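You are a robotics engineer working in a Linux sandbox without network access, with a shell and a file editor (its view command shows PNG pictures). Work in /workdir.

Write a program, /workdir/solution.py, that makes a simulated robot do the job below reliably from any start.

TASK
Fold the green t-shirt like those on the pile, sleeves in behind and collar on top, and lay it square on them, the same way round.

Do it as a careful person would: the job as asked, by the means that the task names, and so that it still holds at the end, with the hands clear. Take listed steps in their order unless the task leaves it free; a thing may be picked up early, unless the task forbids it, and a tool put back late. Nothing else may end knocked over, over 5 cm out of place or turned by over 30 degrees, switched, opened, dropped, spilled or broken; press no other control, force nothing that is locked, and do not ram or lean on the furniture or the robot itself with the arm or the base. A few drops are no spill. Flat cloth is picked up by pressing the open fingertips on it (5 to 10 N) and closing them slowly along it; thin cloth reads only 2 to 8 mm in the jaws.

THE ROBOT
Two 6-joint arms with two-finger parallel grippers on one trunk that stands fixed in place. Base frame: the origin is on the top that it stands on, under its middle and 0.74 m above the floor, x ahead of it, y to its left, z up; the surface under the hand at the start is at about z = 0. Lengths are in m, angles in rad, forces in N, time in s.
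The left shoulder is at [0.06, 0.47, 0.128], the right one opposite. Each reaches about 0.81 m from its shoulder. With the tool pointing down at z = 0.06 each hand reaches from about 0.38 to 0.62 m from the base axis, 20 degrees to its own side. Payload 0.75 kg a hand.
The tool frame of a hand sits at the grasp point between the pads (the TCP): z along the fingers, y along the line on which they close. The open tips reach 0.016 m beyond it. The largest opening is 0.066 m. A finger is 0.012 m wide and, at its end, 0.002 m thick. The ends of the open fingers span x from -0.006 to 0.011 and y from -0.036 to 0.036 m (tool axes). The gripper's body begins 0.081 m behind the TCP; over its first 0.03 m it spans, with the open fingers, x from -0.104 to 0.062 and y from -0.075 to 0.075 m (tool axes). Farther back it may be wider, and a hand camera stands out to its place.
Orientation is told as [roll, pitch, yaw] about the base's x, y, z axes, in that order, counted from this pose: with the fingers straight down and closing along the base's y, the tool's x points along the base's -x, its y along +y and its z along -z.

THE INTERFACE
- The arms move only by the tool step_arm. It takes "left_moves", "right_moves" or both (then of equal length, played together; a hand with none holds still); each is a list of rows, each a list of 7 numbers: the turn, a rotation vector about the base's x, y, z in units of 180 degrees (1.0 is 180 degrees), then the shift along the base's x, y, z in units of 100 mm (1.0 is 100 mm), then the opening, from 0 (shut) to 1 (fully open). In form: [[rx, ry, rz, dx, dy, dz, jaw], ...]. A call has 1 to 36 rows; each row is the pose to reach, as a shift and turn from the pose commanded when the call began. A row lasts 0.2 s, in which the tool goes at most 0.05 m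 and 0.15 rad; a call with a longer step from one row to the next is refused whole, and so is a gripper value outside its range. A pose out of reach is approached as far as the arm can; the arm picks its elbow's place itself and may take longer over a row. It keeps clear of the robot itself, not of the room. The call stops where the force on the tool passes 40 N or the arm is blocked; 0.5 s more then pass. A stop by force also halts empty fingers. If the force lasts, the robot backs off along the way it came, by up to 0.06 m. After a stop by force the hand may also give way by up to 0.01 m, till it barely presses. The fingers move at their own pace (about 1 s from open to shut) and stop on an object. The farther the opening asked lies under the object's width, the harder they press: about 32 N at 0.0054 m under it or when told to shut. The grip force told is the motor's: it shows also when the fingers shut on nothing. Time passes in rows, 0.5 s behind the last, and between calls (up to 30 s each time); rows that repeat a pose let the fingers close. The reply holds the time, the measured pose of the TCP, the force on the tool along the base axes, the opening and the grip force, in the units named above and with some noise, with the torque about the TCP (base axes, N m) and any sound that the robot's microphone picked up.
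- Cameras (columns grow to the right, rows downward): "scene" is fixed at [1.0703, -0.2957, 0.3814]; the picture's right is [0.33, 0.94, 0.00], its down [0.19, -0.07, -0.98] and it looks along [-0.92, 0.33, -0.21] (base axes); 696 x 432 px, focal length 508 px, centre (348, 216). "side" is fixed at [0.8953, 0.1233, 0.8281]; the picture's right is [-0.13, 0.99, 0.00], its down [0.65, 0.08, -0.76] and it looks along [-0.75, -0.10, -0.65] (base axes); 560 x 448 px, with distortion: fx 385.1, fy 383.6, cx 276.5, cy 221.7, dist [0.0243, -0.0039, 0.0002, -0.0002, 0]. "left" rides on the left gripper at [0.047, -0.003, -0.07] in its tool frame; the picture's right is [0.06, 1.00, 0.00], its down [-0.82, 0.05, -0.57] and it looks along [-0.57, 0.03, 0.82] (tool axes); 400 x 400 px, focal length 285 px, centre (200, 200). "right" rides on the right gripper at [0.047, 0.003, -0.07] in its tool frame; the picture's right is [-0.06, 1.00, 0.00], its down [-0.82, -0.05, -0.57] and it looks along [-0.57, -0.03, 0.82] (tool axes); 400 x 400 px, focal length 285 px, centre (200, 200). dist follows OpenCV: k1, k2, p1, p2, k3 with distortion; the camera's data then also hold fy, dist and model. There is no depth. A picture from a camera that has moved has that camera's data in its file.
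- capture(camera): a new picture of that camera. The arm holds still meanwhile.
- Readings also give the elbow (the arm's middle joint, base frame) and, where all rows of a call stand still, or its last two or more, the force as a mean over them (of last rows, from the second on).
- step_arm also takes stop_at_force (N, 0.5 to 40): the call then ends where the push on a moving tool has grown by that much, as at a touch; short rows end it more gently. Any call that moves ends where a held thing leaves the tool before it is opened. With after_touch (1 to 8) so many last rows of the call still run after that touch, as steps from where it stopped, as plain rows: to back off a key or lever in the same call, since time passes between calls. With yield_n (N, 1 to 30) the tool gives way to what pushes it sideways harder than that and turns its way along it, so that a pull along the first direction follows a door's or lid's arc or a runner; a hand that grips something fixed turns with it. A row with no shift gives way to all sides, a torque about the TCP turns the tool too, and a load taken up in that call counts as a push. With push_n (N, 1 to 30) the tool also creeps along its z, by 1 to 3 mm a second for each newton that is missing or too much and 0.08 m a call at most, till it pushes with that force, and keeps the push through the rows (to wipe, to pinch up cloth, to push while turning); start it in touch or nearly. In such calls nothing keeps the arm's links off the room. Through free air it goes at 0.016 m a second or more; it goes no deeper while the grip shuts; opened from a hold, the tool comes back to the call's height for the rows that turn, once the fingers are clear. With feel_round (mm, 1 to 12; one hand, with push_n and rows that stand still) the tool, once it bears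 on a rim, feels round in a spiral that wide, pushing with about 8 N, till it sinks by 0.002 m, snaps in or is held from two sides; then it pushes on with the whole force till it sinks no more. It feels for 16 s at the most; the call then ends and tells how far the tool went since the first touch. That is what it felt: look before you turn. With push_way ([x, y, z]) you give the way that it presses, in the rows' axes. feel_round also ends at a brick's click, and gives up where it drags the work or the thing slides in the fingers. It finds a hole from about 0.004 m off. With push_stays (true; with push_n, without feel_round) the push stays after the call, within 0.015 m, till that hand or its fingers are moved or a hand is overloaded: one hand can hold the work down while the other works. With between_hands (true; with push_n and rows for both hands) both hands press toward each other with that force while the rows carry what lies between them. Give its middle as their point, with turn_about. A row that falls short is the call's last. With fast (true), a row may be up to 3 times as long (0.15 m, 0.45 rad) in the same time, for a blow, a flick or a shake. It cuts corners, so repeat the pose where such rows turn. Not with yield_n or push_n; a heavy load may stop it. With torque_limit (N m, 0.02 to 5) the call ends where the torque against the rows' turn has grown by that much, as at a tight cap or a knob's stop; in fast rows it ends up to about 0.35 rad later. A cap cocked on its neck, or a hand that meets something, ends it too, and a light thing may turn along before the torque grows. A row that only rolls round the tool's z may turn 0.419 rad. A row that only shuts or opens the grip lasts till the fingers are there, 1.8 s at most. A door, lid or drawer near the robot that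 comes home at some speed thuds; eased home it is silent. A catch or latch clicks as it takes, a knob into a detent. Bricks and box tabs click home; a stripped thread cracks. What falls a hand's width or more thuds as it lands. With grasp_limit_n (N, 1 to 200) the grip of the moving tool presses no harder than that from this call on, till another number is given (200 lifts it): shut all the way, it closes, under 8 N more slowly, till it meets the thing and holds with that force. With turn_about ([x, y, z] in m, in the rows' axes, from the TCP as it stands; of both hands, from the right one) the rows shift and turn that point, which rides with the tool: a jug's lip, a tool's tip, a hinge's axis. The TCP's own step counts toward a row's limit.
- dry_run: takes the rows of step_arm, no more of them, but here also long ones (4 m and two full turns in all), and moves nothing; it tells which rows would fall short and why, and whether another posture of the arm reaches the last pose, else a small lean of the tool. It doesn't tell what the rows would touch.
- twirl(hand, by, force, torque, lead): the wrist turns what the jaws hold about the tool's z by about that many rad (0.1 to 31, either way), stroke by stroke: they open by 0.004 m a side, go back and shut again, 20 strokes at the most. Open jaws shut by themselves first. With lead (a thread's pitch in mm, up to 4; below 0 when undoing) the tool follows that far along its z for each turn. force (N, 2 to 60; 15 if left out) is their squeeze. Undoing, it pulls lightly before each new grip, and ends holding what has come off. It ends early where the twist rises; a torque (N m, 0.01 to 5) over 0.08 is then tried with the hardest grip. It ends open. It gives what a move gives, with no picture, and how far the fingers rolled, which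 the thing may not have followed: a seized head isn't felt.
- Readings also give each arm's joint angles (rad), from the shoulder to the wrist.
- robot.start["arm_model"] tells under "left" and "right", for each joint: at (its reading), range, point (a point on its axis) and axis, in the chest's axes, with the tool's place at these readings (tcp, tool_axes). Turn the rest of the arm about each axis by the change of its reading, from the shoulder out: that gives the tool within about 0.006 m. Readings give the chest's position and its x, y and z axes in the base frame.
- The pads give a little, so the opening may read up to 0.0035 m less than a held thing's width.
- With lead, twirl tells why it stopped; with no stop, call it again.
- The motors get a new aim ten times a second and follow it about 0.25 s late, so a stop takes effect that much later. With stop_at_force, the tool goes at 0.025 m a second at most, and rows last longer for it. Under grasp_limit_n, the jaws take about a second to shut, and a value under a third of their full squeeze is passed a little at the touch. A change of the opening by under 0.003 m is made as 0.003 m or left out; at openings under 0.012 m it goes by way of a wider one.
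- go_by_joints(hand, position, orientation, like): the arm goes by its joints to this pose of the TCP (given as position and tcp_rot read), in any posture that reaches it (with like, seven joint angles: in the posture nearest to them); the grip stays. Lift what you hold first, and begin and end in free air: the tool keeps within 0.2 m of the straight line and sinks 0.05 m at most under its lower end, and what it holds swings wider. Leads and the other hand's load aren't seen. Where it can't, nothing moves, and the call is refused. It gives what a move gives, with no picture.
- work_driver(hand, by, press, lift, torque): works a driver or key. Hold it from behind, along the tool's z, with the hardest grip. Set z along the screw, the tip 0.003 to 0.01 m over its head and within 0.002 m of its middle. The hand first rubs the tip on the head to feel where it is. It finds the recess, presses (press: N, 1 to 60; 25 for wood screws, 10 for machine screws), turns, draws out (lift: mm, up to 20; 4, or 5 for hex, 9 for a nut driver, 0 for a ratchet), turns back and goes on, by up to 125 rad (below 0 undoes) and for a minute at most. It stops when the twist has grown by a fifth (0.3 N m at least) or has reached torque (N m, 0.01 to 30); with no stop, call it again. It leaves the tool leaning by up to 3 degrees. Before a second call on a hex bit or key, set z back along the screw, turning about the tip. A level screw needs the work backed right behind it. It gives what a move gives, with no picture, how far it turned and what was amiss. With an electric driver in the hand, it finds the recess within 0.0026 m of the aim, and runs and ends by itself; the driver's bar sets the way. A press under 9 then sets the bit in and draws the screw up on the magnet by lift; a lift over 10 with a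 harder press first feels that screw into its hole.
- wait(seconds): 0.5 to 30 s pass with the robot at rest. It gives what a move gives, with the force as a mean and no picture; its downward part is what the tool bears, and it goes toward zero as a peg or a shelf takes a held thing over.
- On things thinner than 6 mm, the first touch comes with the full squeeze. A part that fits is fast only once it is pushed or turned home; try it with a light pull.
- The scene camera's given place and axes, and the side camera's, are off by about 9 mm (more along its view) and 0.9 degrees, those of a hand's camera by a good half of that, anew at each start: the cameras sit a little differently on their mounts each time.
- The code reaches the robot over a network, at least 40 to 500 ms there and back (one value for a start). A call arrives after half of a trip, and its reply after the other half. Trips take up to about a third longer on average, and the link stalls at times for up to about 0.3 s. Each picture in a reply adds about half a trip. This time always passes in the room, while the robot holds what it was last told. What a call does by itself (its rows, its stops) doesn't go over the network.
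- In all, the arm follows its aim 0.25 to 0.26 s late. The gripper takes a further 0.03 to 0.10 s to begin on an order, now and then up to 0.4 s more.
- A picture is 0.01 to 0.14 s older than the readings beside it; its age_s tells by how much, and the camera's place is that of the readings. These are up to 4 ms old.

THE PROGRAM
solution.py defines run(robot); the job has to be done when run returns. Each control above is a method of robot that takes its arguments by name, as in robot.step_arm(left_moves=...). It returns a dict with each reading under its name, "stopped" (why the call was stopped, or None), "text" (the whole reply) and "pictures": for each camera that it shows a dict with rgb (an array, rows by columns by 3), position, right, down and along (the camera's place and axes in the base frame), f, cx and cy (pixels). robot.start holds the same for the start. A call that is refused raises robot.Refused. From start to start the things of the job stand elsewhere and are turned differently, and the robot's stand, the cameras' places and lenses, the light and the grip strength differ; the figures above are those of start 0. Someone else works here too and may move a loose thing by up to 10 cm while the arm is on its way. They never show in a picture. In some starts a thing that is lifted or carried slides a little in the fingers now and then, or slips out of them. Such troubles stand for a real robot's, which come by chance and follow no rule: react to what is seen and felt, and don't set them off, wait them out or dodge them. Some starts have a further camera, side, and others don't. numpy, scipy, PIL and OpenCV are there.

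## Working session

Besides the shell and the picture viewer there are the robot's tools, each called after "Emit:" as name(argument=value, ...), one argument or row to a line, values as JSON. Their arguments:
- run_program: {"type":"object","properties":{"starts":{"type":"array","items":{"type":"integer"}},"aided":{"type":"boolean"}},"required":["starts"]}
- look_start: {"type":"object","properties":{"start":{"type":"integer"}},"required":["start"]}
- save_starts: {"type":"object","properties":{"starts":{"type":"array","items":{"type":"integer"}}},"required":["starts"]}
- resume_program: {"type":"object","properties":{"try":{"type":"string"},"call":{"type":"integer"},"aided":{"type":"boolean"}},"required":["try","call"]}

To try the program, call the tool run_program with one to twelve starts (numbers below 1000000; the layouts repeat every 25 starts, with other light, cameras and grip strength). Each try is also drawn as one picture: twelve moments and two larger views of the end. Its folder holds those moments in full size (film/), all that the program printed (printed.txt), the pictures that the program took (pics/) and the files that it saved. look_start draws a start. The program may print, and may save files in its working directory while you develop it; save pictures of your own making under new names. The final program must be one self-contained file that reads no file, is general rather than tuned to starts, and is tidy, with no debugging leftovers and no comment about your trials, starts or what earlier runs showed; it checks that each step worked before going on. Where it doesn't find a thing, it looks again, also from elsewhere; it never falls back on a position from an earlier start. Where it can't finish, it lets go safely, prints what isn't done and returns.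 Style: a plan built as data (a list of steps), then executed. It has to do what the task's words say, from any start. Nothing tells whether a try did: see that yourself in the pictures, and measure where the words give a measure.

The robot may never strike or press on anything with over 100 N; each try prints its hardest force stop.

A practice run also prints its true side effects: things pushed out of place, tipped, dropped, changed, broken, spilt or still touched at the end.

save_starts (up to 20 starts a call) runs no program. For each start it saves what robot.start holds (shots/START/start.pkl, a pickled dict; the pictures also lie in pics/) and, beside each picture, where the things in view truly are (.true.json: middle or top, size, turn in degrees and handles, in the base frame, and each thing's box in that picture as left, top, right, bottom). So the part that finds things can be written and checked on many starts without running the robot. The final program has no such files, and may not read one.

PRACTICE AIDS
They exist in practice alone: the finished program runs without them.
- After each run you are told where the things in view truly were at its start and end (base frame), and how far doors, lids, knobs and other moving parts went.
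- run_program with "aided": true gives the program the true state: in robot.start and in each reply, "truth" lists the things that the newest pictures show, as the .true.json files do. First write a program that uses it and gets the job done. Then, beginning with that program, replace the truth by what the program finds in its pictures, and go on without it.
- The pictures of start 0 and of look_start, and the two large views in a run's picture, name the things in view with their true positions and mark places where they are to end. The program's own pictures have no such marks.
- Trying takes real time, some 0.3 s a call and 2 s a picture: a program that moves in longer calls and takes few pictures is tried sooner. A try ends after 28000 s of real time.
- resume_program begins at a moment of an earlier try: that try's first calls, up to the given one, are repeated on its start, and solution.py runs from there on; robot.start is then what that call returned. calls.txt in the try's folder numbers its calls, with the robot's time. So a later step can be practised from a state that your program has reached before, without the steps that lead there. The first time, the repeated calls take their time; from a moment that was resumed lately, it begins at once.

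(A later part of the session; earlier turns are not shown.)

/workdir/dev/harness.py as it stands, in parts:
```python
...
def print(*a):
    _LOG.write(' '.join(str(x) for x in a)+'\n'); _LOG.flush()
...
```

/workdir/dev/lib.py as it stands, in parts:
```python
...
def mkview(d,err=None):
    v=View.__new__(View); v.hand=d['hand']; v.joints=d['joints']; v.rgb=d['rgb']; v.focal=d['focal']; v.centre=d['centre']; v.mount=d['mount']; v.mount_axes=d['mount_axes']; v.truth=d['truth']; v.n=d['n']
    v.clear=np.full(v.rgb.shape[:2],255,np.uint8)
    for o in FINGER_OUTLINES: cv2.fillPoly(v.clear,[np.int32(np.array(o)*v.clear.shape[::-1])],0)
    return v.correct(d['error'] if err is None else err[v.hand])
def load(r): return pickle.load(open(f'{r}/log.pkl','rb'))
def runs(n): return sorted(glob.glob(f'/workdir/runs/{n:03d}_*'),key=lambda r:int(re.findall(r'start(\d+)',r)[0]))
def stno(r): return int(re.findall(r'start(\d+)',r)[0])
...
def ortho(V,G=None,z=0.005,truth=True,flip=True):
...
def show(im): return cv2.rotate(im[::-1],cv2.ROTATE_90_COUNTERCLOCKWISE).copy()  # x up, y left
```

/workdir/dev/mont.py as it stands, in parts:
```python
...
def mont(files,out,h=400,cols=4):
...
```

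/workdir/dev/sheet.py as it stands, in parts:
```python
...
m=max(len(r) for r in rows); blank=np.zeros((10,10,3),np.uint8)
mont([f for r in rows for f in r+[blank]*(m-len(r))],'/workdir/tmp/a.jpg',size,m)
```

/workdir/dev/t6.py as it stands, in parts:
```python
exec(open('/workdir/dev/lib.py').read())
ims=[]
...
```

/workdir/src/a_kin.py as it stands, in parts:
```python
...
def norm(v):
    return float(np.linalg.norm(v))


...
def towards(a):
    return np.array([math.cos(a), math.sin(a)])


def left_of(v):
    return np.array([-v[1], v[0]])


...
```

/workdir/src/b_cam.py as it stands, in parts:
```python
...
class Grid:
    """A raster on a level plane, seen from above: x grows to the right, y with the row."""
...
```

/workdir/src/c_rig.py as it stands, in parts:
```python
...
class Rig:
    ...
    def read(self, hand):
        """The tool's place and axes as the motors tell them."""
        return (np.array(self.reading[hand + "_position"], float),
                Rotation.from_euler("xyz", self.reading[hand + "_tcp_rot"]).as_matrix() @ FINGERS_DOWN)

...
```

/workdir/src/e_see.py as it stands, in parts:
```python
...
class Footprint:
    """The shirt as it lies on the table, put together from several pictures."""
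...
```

```bash
cd /workdir && cat > dev/surv.py <<'EOF'
exec(open('/workdir/dev/lib.py').read())
# ortho pictures of each group of views after the tour
n=int(sys.argv[1]); size=int(sys.argv[2]); sel=eval(sys.argv[3]); only=[int(a) for a in sys.argv[4:]]
rows=[]
for r in runs(n):
    if only and stno(r) not in only: continue
    d=load(r); V=[mkview(v) for v in d['views'][d.get('skip',28):]]
    groups=[]
    for v in V:
        if groups and v.n-groups[-1][-1].n<=1: groups[-1].append(v)
        else: groups.append([v])
    row=[]
    for k in sel:
        try: g=groups[k]
        except IndexError: row.append(np.zeros((10,10,3),np.uint8)); continue
        im,G=ortho(g,Grid((0.02,-0.36),(0.74,0.36),0.0015)); im=show(im); cv2.putText(im,f'{stno(r)}:{k}',(5,25),0,0.9,(0,0,255),2); row.append(im)
    rows+=row
cols=len(sel)*max(1,(1600//size)//len(sel))
mont(rows,'/workdir/tmp/a.jpg',size,cols)
EOF
python dev/surv.py 7 330 "[3,4]"; tail -62 runs/007_start1/log.txt | cut -c1-230 | grep -v "off(mm)"
```

```text
  #64 [572s t=119.9] step_arm rows=4 {'push_n': 7} stop=None | l [0.3152, -0.083, 0.0216] F[0.0, 2.5, 5.4] gap 0.0034
True
  #65 [597s t=123.3] step_arm rows=11 {'fast': True} stop=None | l [0.3744, 0.202, 0.5039] F[-3.1, 1.3, -7.0] gap 0.0034 | r [0.3803, -0.2032, 0.4886] F[-0.4, 0.8, -2.7] gap 0.002
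pull 0.42 -0.25
  #66 [604s t=124.4] step_arm rows=1 {} stop=None | l [0.3796, 0.2089, 0.498] F[3.8, -6.3, 5.4] gap 0.0034 | r [0.3824, -0.2137, 0.4886] F[0.3, 2.4, -2.6] gap 0.0022
pull 0.445 4.35 0.4215220108285571 [0.0034, 0.0022]
  #67 [612s t=125.8] step_arm rows=1 {} stop=None | l [0.378, 0.2164, 0.4964] F[1.0, -6.0, -1.1] gap 0.0034 | r [0.3806, -0.2229, 0.4902] F[2.2, 5.7, 0.1] gap 0.0022
pull 0.47000000000000003 5.85 0.43824775905696123 [0.0034, 0.0022]
  #68 [619s t=126.7] step_arm rows=1 {} stop=None | l [0.3764, 0.2241, 0.4957] F[3.5, -10.0, 4.9] gap 0.0034 | r [0.3783, -0.2304, 0.4906] F[0.3, 7.6, -0.4] gap 0.002
pull 0.49500000000000005 8.8 0.45347160474992193 [0.0034, 0.002]
   TRUTH [[0.335, -0.001, 0.274], [0.362, 0.242, 0.355], [0.405, 0.205, 0.317], [0.386, -0.203, 0.495]] [0.407, -0.023, 0.335] 0.23 0.5
  #70 [654s t=131.4] step_arm rows=19 {'fast': True} stop=None | l [0.6167, 0.2087, 0.4762] F[-5.5, 0.0, -4.4] gap 0.0034 | r [0.6184, -0.2157, 0.4685] F[-4.0, -0.7, -3.7] gap 0.002
   TRUTH [[0.555, -0.015, 0.247], [0.643, 0.23, 0.334], [0.641, 0.212, 0.305], [0.635, -0.194, 0.484]] [0.628, -0.023, 0.311] 0.23 0.486
  #72 [701s t=136.8] step_arm rows=22 {} stop=None | l [0.1449, 0.2132, 0.0419] F[0.3, -5.5, 0.9] gap 0.0034 | r [0.1459, -0.2239, 0.0411] F[1.1, 7.0, 1.0] gap 0.002
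  #73 [713s t=138.1] step_arm rows=1 {} stop=None | l [0.1454, 0.2176, 0.0382] F[-0.3, 0.6, 1.4] gap 0.0403 | r [0.1454, -0.2286, 0.0383] F[-0.4, -0.3, 0.0] gap 0.04
  #74 [724s t=141.8] step_arm rows=15 {'fast': True} stop=None | l [0.3401, 0.1599, 0.4899] F[-2.4, 3.0, -4.9] gap 0.0657 | r [0.3437, -0.1623, 0.4833] F[-3.3, -3.6, -5.2] gap 0.0661
   TRUTH [[0.26, 0.007, 0.002], [0.147, 0.222, 0.006], [0.291, 0.204, 0.001], [0.153, -0.216, 0.023]] [0.272, -0.036, 0.017] 0.46 0.042
pinch left [0.292 0.166] 0.0
pinch right [ 0.141 -0.195] 0.0
  #77 [731s t=145.4] step_arm rows=12 {'fast': True} stop=None | l [0.2909, 0.1629, 0.0516] F[0.6, 0.0, 1.2] gap 0.0446 | r [0.1396, -0.2021, 0.0511] F[-0.2, 0.3, 1.5] gap 0.0439
  #78 [735s t=146.5] step_arm rows=2 {} stop=None | l [0.291, 0.1621, 0.0256] F[-1.5, -1.3, 1.7] gap 0.0446 | r [0.1393, -0.2025, 0.0231] F[-0.2, 0.8, 1.0] gap 0.0439
  #79 [796s t=152.8] step_arm rows=4 {'push_n': 7} stop=None | l [0.2887, 0.1583, 0.0187] F[-1.5, -1.3, 8.4] gap 0.0076 | r [0.1402, -0.2003, 0.0175] F[0.9, 1.1, 8.8] gap 0.0038
True
  #80 [824s t=155.7] step_arm rows=10 {'fast': True} stop=None | l [0.3829, 0.1988, 0.4986] F[-2.8, 2.4, -5.3] gap 0.0031 | r [0.3857, -0.2027, 0.4896] F[-2.9, -1.9, -5.7] gap 0.0036
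pull 0.4 -2.15
  #81 [832s t=156.7] step_arm rows=1 {} stop=None | l [0.3829, 0.2072, 0.4982] F[-0.4, 0.4, -3.9] gap 0.0031 | r [0.388, -0.2112, 0.4876] F[4.0, 2.9, 5.3] gap 0.0036
pull 0.42500000000000004 1.25 0.41728326632366375 [0.0031, 0.0036]
  #82 [840s t=157.6] step_arm rows=1 {} stop=None | l [0.3853, 0.2156, 0.4957] F[2.6, -4.0, 2.2] gap 0.0032 | r [0.3863, -0.2234, 0.4873] F[0.0, 2.1, -2.8] gap 0.0036
pull 0.45000000000000007 3.05 0.43790807275780347 [0.0032, 0.0036]
  #83 [847s t=158.4] step_arm rows=1 {} stop=None | l [0.3842, 0.2241, 0.4959] F[3.4, -6.3, 5.2] gap 0.0032 | r [0.3849, -0.2297, 0.4856] F[4.2, 6.0, 5.0] gap 0.0036
pull 0.4750000000000001 6.15 0.4526964047053242 [0.0032, 0.0036]
  #84 [855s t=159.5] step_arm rows=1 {} stop=None | l [0.3815, 0.2305, 0.4941] F[3.4, -7.4, 2.5] gap 0.0032 | r [0.3827, -0.2374, 0.485] F[4.2, 9.7, 3.7] gap 0.0038
pull 0.5000000000000001 8.55 0.4667911834378013 [0.0032, 0.0038]
   TRUTH [[0.356, -0.135, 0.195], [0.369, 0.151, 0.186], [0.381, 0.248, 0.457], [0.406, -0.246, 0.491]] [0.427, 0.013, 0.446] 0.2 0.501
  #86 [900s t=164.3] step_arm rows=19 {'fast': True} stop=None | l [0.6195, 0.2187, 0.4766] F[-5.4, 1.7, -4.5] gap 0.0031 | r [0.6188, -0.2249, 0.4673] F[-2.1, 1.0, -2.9] gap 0.0036
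   TRUTH [[0.59, -0.137, 0.169], [0.602, 0.155, 0.164], [0.637, 0.235, 0.444], [0.636, -0.239, 0.485]] [0.678, 0.012, 0.433] 0.22 0.495
  #88 [951s t=169.7] step_arm rows=22 {} stop=None | l [0.15, 0.2239, 0.0395] F[-0.1, -4.8, 1.9] gap 0.0032 | r [0.1517, -0.232, 0.0373] F[-0.1, 5.0, 0.5] gap 0.0036
  #89 [961s t=171.0] step_arm rows=1 {} stop=None | l [0.1505, 0.2274, 0.0363] F[0.1, 1.1, 1.9] gap 0.0401 | r [0.1508, -0.2353, 0.0341] F[0.3, 0.4, -0.1] gap 0.0396
  #90 [968s t=174.1] step_arm rows=12 {'fast': True} stop=None | l [0.3429, 0.1629, 0.4881] F[-2.5, 2.3, -4.4] gap 0.0635 | r [0.3464, -0.166, 0.4768] F[-2.6, -1.9, -4.0] gap 0.0661
   TRUTH [[0.392, -0.133, 0.002], [0.384, 0.155, 0.002], [0.147, 0.199, 0.006], [0.182, -0.249, 0.01]] [0.218, -0.023, 0.006] 0.66 0.034
```

View /workdir/tmp/a.jpg

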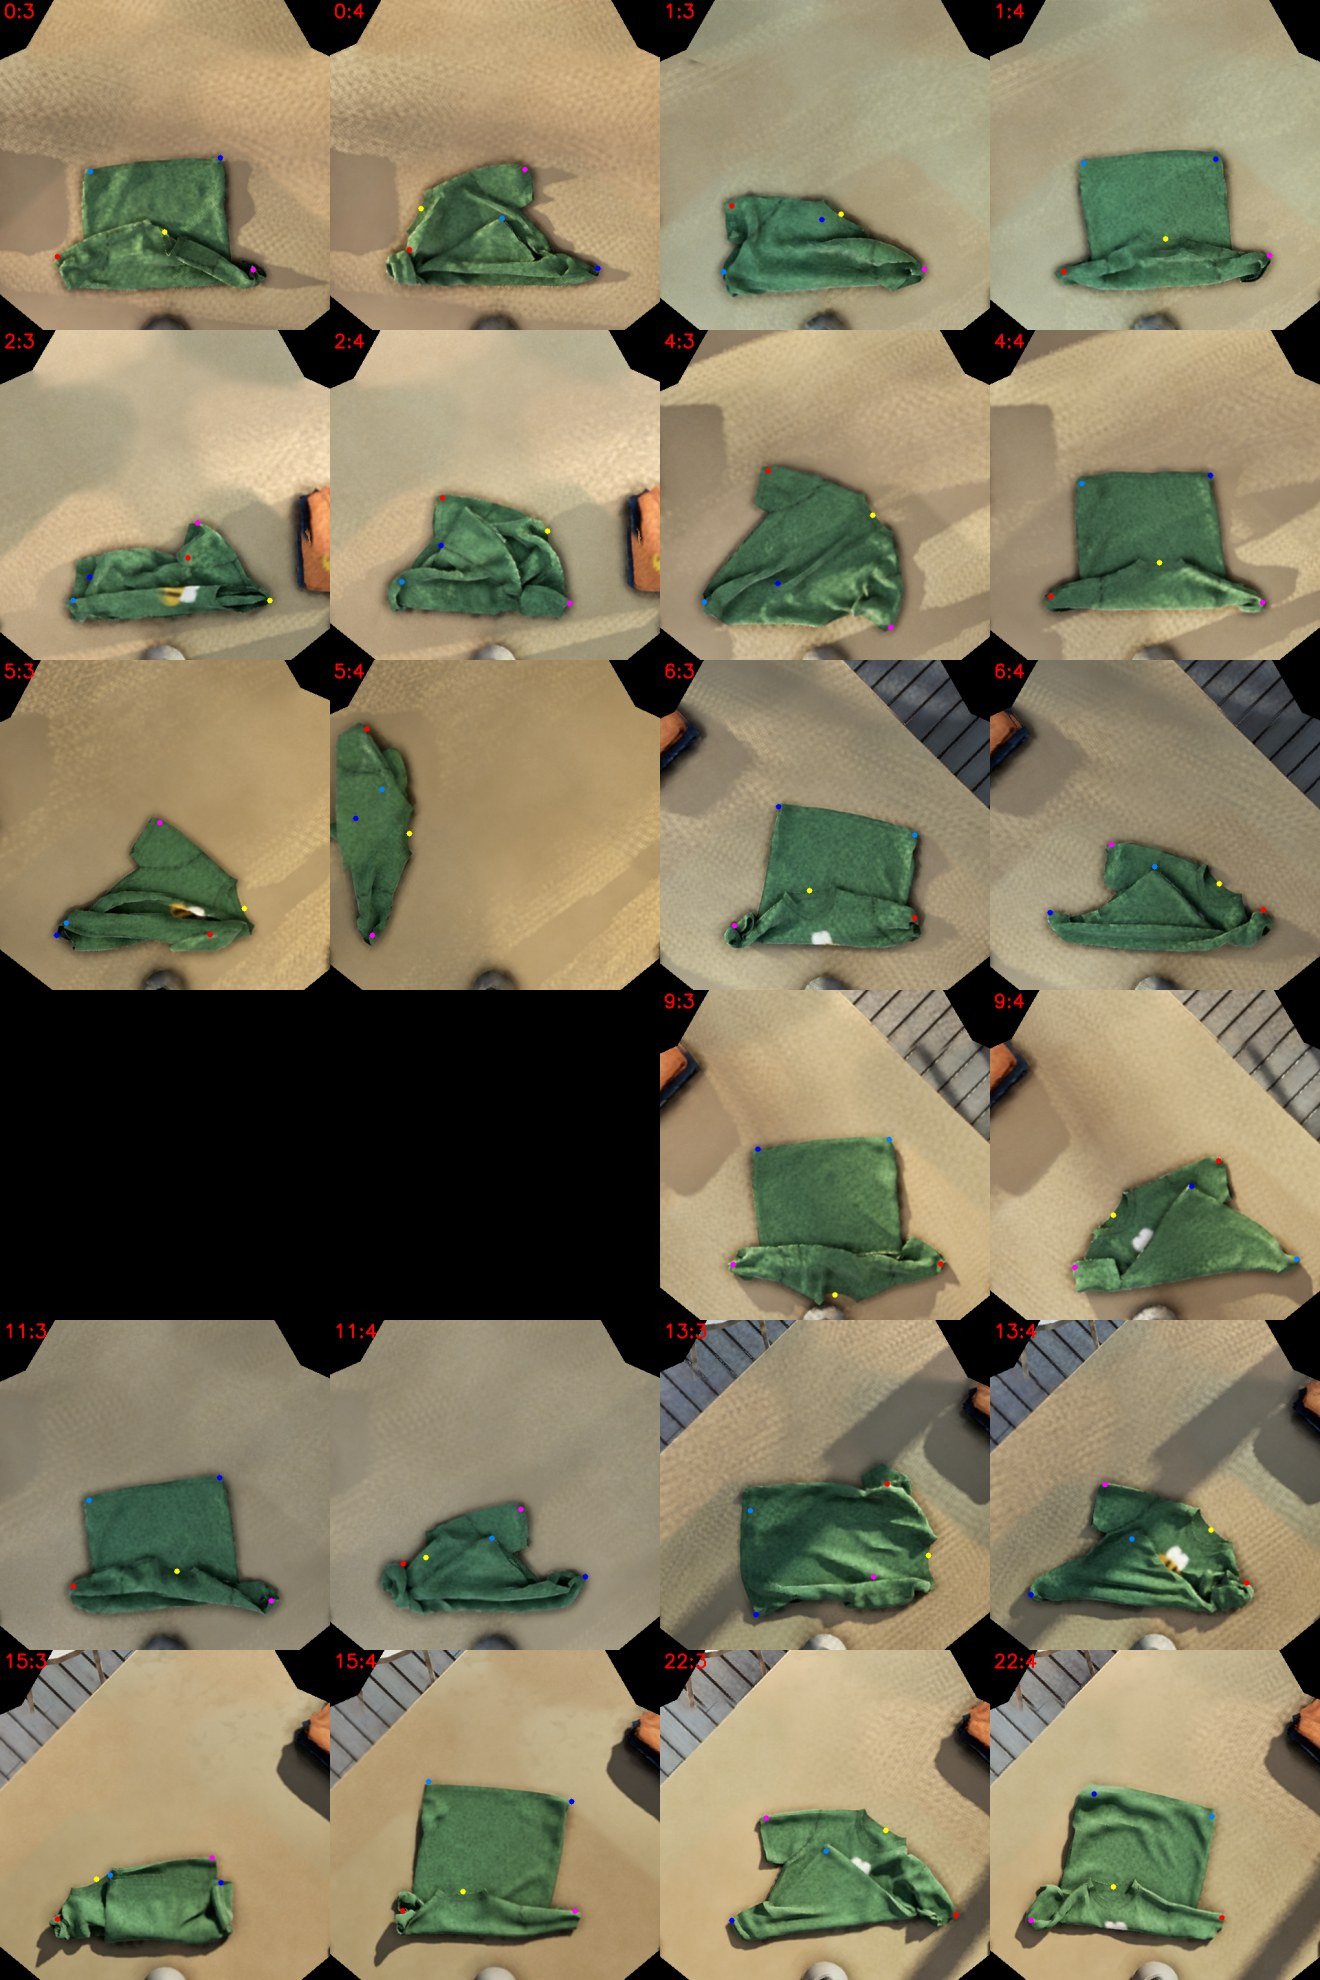

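```bash
cd /workdir && grep -v "off(mm)" runs/007_start7/log.txt | tail -28 | cut -c1-200; echo; grep -v "off(mm)" runs/007_start5/log.txt | tail -24 | cut -c1-220; grep -h "ENDED" runs/007*/log.txt | cut -c1-170| sort | uniq -c; grep -h push_n runs/007*/log.txt | sed 's/.*stop=//' | cut -c1-150 | head -30; python dev/surv.py 7 260 "[0,1,2]" 2 5 7 13
```

```text
  #38 [55s t=43.6] step_arm rows=10 {'fast': True} stop=None | l [0.4084, 0.3667, 0.4147] F[3.5, -2.7, 3.5] gap 0.0659 | r [0.3929, -0.1319, 0.3253] F[-1.9, -1.6, -0.6] gap 0.0659
  #41 [58s t=46.2] step_arm rows=8 {'fast': True} stop=None | l [0.2948, 0.367, 0.4772] F[2.0, -0.2, 3.6] gap 0.0659 | r [0.3054, -0.1093, 0.4632] F[0.3, 0.1, -1.2] gap 0.0659
551 {'left': array([-0.011, -0.001, -0.004, -0.008, -0.022, -0.022, -0.001,  0.005, -0.001,  0.004, -0.   , -0.007]), 'right': array([ 0.001,  0.001, -0.001, -0.033,  0.021,  0.072,  0.008,  0.007,  0
[]
  #44 [79s t=59.3] step_arm rows=20 {'fast': True} stop=None | l [0.3453, 0.1689, 0.4805] F[-2.5, 2.7, -6.5] gap 0.0659 | r [0.3388, -0.1574, 0.4928] F[-1.1, -1.5, -2.2] gap 0.0659
   TRUTH [[0.352, 0.193, 0.001], [0.395, 0.171, 0.001], [0.416, 0.089, 0.002], [0.426, 0.283, 0.005]] [0.457, 0.182, 0.002] 0.22 0.091
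pinch left [0.378 0.292] 0.0
  #47 [84s t=63.0] step_arm rows=13 {'fast': True} stop=None | r [0.3328, -0.4336, 0.2842] F[2.1, 0.9, 2.2] gap 0.0659
  #48 [90s t=66.8] step_arm rows=16 {'fast': True} stop=None | l [0.3731, 0.301, 0.0497] F[-0.3, -1.1, 2.1] gap 0.0503
  #49 [98s t=67.8] step_arm rows=2 {} stop=None | l [0.3743, 0.3006, 0.0226] F[1.6, 0.0, 2.0] gap 0.0503
  #50 [119s t=69.8] step_arm rows=4 {'push_n': 7} stop=None | l [0.375, 0.296, 0.0175] F[0.1, -2.7, 8.4] gap 0.0017
True
  #51 [194s t=77.2] step_arm rows=34 {'fast': True} stop=None | l [0.5363, 0.2329, 0.1478] F[-7.8, 4.1, -3.4] gap 0.0015
   TRUTH [[0.474, 0.191, 0.001], [0.309, 0.148, 0.001], [0.378, 0.07, 0.001], [0.52, 0.262, 0.104]] [0.431, 0.13, 0.002] 0.31 0.141
  #52 [223s t=80.8] step_arm rows=15 {'fast': True} stop=None | r [0.3388, -0.1563, 0.4894] F[-1.4, -1.7, -3.3] gap 0.0659
   TRUTH [[0.474, 0.191, 0.001], [0.309, 0.148, 0.001], [0.378, 0.07, 0.001], [0.521, 0.262, 0.103]] [0.431, 0.13, 0.002] 0.31 0.142
  #54 [238s t=82.7] step_arm rows=1 {} stop=None | l [0.5358, 0.2337, 0.1482] F[-1.7, 1.3, -0.6] gap 0.0395
pinch left [0.337 0.03 ] 0.0
  #55 [245s t=86.5] step_arm rows=15 {'fast': True} stop=None | r [0.3296, -0.4341, 0.2821] F[-2.3, -0.7, -2.0] gap 0.0659
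  #56 [249s t=88.3] step_arm rows=6 {'fast': True} stop=None | l [0.3399, 0.0403, 0.0436] F[0.2, -0.2, 1.7] gap 0.0456
  #57 [262s t=89.8] step_arm rows=2 {} stop=None | l [0.3399, 0.0407, 0.0187] F[-0.2, 0.2, 4.2] gap 0.0446
  #58 [340s t=96.0] step_arm rows=4 {'push_n': 7} stop=None | l [0.3458, 0.0437, 0.018] F[3.2, 0.3, 8.8] gap 0.0046
True
  #59 [413s t=102.8] step_arm rows=31 {'fast': True} stop=None | l [0.5321, 0.2278, 0.1885] F[-6.7, 4.1, -3.3] gap 0.004
   TRUTH [[0.392, 0.191, 0.016], [0.476, 0.234, 0.075], [0.519, 0.157, 0.035], [0.377, 0.173, 0.007]] [0.502, 0.104, 0.007] 0.17 0.194
  #60 [449s t=106.5] step_arm rows=15 {'fast': True} stop=None | r [0.3416, -0.1568, 0.4887] F[-1.8, -3.6, -4.7] gap 0.0659
   TRUTH [[0.392, 0.191, 0.016], [0.473, 0.225, 0.077], [0.518, 0.156, 0.035], [0.377, 0.173, 0.007]] [0.502, 0.104, 0.007] 0.17 0.194
pinch right [0.399 0.173] inf

True
  #78 [881s t=164.6] step_arm rows=11 {'fast': True} stop=None | l [0.3752, 0.1925, 0.4934] F[-3.1, -2.7, -6.6] gap 0.003 | r [0.3766, -0.1949, 0.4879] F[-3.0, 4.2, -5.9] gap 0.0047
pull 0.4 3.45
  #79 [891s t=165.6] step_arm rows=1 {} stop=None | l [0.3754, 0.1986, 0.4935] F[-0.7, -7.4, -1.8] gap 0.003 | r [0.3771, -0.2073, 0.4915] F[-3.7, 6.1, -5.1] gap 0.005
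pull 0.42500000000000004 6.75 0.39823296054807716 [0.003, 0.005]
  #80 [911s t=167.4] step_arm rows=1 {} stop=stopped in row 1 (right hand): the held thing left the tool; the commanded pose is now the measured one | l [0.3869, 0.2272, 0.4942] F[2.4, -1.6, 3.7] gap 0.003 | r [0.3892, -
      TEXT ['stopped in row 1 (right hand): the held thing left the tool; the commanded pose is now the measured one']
      ENDED stopped in row 1 (right hand): the held thing left the tool; the commanded pose is now the measured one None
pull 0.45000000000000007 1.1 0.4552794055033993 [0.003, 0.0]
  #81 [918s t=168.4] step_arm rows=1 {} stop=None | l [0.3766, 0.2348, 0.4959] F[3.3, -2.7, 6.1] gap 0.003 | r [0.3851, -0.2436, 0.4958] F[3.2, 2.7, 5.9] gap 0.0
pull 0.4750000000000001 2.7 0.47031811560400666 [0.003, 0.0]
  #82 [926s t=169.4] step_arm rows=1 {} stop=None | l [0.3779, 0.2468, 0.4967] F[3.3, -2.8, 4.4] gap 0.003 | r [0.3841, -0.2568, 0.4958] F[2.9, 2.1, 5.7] gap 0.0
pull 0.5000000000000001 2.45 0.4954608078622551 [0.003, 0.0]
  #83 [934s t=170.5] step_arm rows=1 {} stop=None | l [0.376, 0.2588, 0.4963] F[2.0, -1.6, 1.1] gap 0.003 | r [0.3843, -0.2698, 0.4938] F[-0.7, -0.1, -2.1] gap 0.0
pull 0.5250000000000001 0.75 0.5203932129475551 [0.003, 0.0]
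  #84 [945s t=171.6] step_arm rows=1 {} stop=None | l [0.374, 0.2731, 0.498] F[-1.3, 1.0, -4.5] gap 0.003 | r [0.3847, -0.2816, 0.4929] F[-0.1, 0.8, 0.6] gap 0.0
pull 0.5500000000000002 -0.09999999999999998 0.546506042300728 [0.003, 0.0]
   TRUTH [[0.373, 0.259, 0.153], [0.292, 0.312, 0.002], [0.41, 0.283, 0.013], [0.395, 0.268, 0.496]] [0.362, 0.188, 0.245] 0.12 0.509
  #86 [984s t=176.7] step_arm rows=19 {'fast': True} stop=None | l [0.6114, 0.2608, 0.4742] F[-1.4, -0.2, -0.8] gap 0.003 | r [0.6181, -0.2733, 0.4737] F[-2.1, -0.7, -1.9] gap 0.0
   TRUTH [[0.608, 0.239, 0.131], [0.522, 0.24, 0.002], [0.645, 0.253, 0.001], [0.633, 0.26, 0.485]] [0.599, 0.167, 0.237] 0.12 0.488
  #88 [1027s t=182.0] step_arm rows=21 {} stop=None | l [0.1449, 0.2721, 0.0451] F[0.8, -0.3, 1.6] gap 0.003 | r [0.1541, -0.2781, 0.0422] F[0.2, 0.9, 1.0] gap 0.0
  #89 [1037s t=183.6] step_arm rows=1 {} stop=None | l [0.144, 0.2724, 0.0441] F[0.1, 0.3, 2.2] gap 0.04 | r [0.1535, -0.2792, 0.0408] F[1.0, 0.7, -0.1] gap 0.04
  #90 [1042s t=187.2] step_arm rows=14 {'fast': True} stop=None | l [0.3353, 0.1652, 0.4863] F[-0.5, 0.9, -1.1] gap 0.064 | r [0.3443, -0.1715, 0.4832] F[-2.5, -3.2, -5.3] gap 0.064
   TRUTH [[0.394, 0.304, 0.009], [0.457, 0.247, 0.002], [0.589, 0.28, 0.001], [0.139, 0.267, 0.026]] [0.361, 0.186, 0.005] 0.38 0.037
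      1       ENDED left hand out of reach, approached as far as the arm can row 1 (row 1: the arm can't take that pose from this posture; short by 0.0 m and 0.052 rad)
      1       ENDED stopped in row 1 (right hand): the held thing left the tool; the commanded pose is now the measured one None
None | r [0.2113, -0.0363, 0.0279] F[0.5, 1.2, 8.2] gap 0.0043
None | r [0.3679, -0.0584, 0.0251] F[0.7, -2.5, 8.0] gap 0.0036
None | l [0.3436, -0.0405, 0.0223] F[0.5, -0.1, 8.4] gap 0.0035
None | l [0.1296, 0.1971, 0.0193] F[1.9, -2.1, 8.0] gap 0.0034 | r [0.3678, -0.0344, 0.0247] F[-0.6, 0.3, 7.9] gap 0.0034
None | r [0.2156, -0.0265, 0.0195] F[-0.6, -1.7, 8.3] gap 0.0077
None | r [0.3971, -0.0737, 0.0187] F[2.2, -0.7, 8.4] gap 0.0047
None | l [0.3152, -0.083, 0.0216] F[0.0, 2.5, 5.4] gap 0.0034
None | l [0.2887, 0.1583, 0.0187] F[-1.5, -1.3, 8.4] gap 0.0076 | r [0.1402, -0.2003, 0.0175] F[0.9, 1.1, 8.8] gap 0.0038
None | r [0.3511, -0.0205, 0.025] F[2.4, 0.1, 8.9] gap 0.0071
None | r [0.383, -0.0668, 0.0225] F[1.1, -1.4, 8.7] gap 0.0048
None | l [0.3544, -0.0446, 0.0249] F[1.7, -1.0, 6.3] gap 0.0041
None | l [0.1308, 0.183, 0.0212] F[0.0, -0.7, 8.3] gap 0.0034 | r [0.37, -0.0782, 0.0217] F[0.0, 1.4, 7.3] gap 0.0031
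None | l [0.2621, 0.0293, 0.0213] F[-1.7, 2.6, 8.4] gap 0.0061
None | l [0.3817, 0.0633, 0.0187] F[0.8, 1.9, 5.7] gap 0.003
None | r [0.3574, 0.0823, 0.03] F[-1.4, -3.5, 8.5] gap 0.0042
None | l [0.1198, 0.1474, 0.0192] F[1.7, -1.8, 8.4] gap 0.0042 | r [0.4007, -0.1157, 0.021] F[-1.0, 0.4, 9.3] gap 0.0065
None | r [0.2664, -0.016, 0.0185] F[-2.4, 2.8, 8.0] gap 0.0062
None | r [0.3781, -0.1185, 0.0209] F[1.3, 0.5, 7.2] gap 0.0066
None | l [0.3549, -0.1303, 0.0233] F[-1.9, 3.9, 8.4] gap 0.0043
None | l [0.1404, 0.222, 0.0217] F[0.0, 0.5, 8.3] gap 0.0047 | r [0.2654, -0.0758, 0.0172] F[-1.7, 2.4, 9.0] gap 0.0051
None | l [0.3075, 0.3591, 0.0182] F[-1.7, -1.2, 6.1] gap 0.0016
None | l [0.2898, 0.105, 0.0222] F[-0.4, 1.4, 8.8] gap 0.0032
None | r [0.401, 0.0586, 0.0157] F[1.7, -0.4, 9.2] gap 0.0023
None | l [0.1277, 0.1912, 0.0231] F[1.2, -1.0, 9.3] gap 0.0039 | r [0.2982, -0.0646, 0.0177] F[-0.2, 1.4, 8.9] gap 0.0067
None | l [0.232, 0.0569, 0.0187] F[-0.4, -1.4, 9.6] gap 0.0069
None | l [0.3846, 0.0541, 0.0173] F[2.5, 0.4, 8.2] gap 0.0027
None | r [0.3888, 0.003, 0.0225] F[-1.8, -0.5, 9.4] gap 0.0042
None | l [0.3615, 0.0211, 0.0162] F[-0.5, 0.0, 7.6] gap 0.0038 | r [0.1707, -0.2785, 0.0173] F[1.0, 2.9, 8.8] gap 0.0034
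None | r [0.3715, -0.0824, 0.0217] F[2.0, -0.8, 8.8] gap 0.0073
None | r [0.3578, -0.0721, 0.0189] F[0.1, -2.3, 8.7] gap 0.0031
```

View /workdir/tmp/a.jpg

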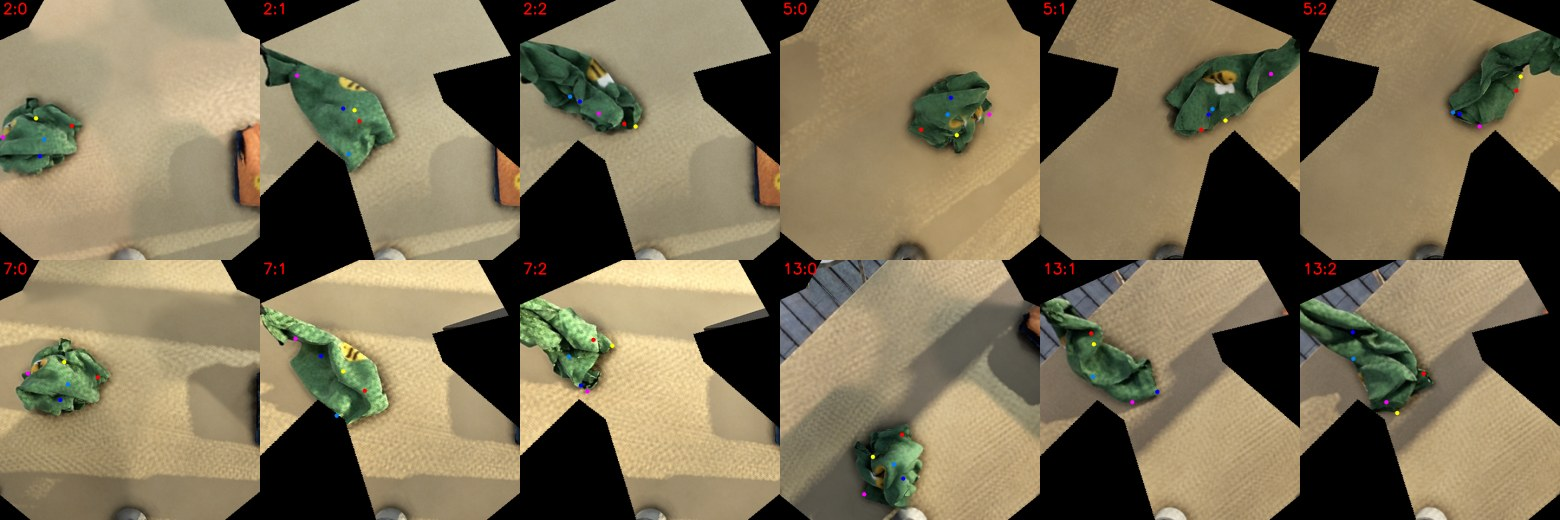

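```bash
cd /workdir && cat >> src/e_see.py <<'EOF'

    def hem(self, width=0.31, depth=0.12):
        """The end that looks most like the lower edge of a flat body: its two corners, the way out over it,
        and the share by which the cloth there differs from a rectangle."""
        points, cell = self.grid.xy[::2, ::2][self.mask[::2, ::2]], (2 * self.grid.cell) ** 2
        options = []
        for angle in np.radians(np.arange(0, 360, 2)):
            u, v = points @ towards(angle), points @ left_of(towards(angle))
            end = np.sort(u)[-min(len(u), round(0.01 * width / cell))] + 0.01
            band = u > end - depth
            middle = np.median(v[band])
            inside = (band & (u < end) & (np.abs(v - middle) < width / 2)).sum()
            options.append((1 + (band.sum() - 2 * inside) * cell / (width * depth), angle, end, middle))
        misfit, angle, end, middle = min(options)
        out = towards(angle)
        corners = []
        for side in (1, -1):
            near = np.linalg.norm(self.outline - end * out - (middle + side * width / 2) * left_of(out), axis=1) < 0.08
            corners.append(self.outline[np.argmax(self.outline @ (out + side * left_of(out)) + near)])
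        return corners, out, misfit
EOF
cat > dev/t7.py <<'EOF'
exec(open('/workdir/dev/lib.py').read())
import time
for r in runs(7):
    d=load(r); V=[mkview(v) for v in d['views'][28:]]
    for g in (V[4:6],V[6:8]):
        if len(g)<2: continue
        t=time.time(); f=Footprint(g); c,o,m=f.hem()
        tr=[x for x in g[-1].truth if 'green' in x['name']][0]['own_corners']
        e=[min(norm(p-np.array(q[:2])) for q in tr[:2]) for p in c]
        print(stno(r),round(f.area,3),round(m,3),o.round(2),np.round(e,3),round(norm(c[0]-c[1]),3),round(f.print.sum()*4e-2,1),round(time.time()-t,2))
EOF
python dev/t7.py
```

```text
0 0.093 0.04 [1.   0.07] [0.009 0.004] 0.293 0.0 0.07
0 0.074 0.188 [0.53 0.85] [0.275 0.116] 0.306 0.0 0.06
1 0.066 0.209 [ 1.   -0.03] [0.151 0.091] 0.299 0.0 0.06
1 0.097 0.032 [1.   0.07] [0.003 0.016] 0.293 0.0 0.06
2 0.058 0.249 [0.98 0.21] [0.042 0.28 ] 0.292 19.2 0.06
2 0.072 0.168 [ 0.93 -0.37] [0.107 0.265] 0.304 0.0 0.06
4 0.104 0.176 [ 0.93 -0.37] [0.254 0.274] 0.307 0.0 0.06
4 0.098 0.056 [1.   0.03] [0.01  0.002] 0.284 0.0 0.06
5 0.067 0.124 [ 0.67 -0.74] [0.293 0.407] 0.32 9.9 0.06
5 0.054 0.253 [ 0.37 -0.93] [0.15  0.144] 0.306 0.0 0.06
6 0.094 0.045 [ 0.98 -0.21] [0.008 0.006] 0.303 0.0 0.06
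6 0.067 0.223 [ 0.97 -0.24] [0.11  0.199] 0.308 0.0 0.06
9 0.111 0.035 [0.99 0.1 ] [0.009 0.003] 0.293 0.0 0.06
9 0.079 0.197 [0.93 0.37] [0.233 0.079] 0.308 0.0 0.06
11 0.092 0.03 [0.99 0.14] [0.008 0.004] 0.302 0.0 0.07
11 0.063 0.16 [0.83 0.56] [0.256 0.092] 0.338 0.0 0.06
13 0.107 0.15 [ 0.24 -0.97] [0.334 0.393] 0.256 0.0 0.06
13 0.08 0.16 [ 0.95 -0.31] [0.136 0.218] 0.311 5.8 0.06
15 0.056 0.21 [0.99 0.14] [0.09  0.052] 0.317 0.0 0.06
15 0.104 0.026 [ 0.99 -0.1 ] [0.01  0.005] 0.31 0.0 0.06
22 0.088 0.168 [ 1.   -0.03] [0.153 0.176] 0.314 0.0 0.06
22 0.097 0.07 [ 0.98 -0.17] [0.017 0.013] 0.275 0.0 0.06
```

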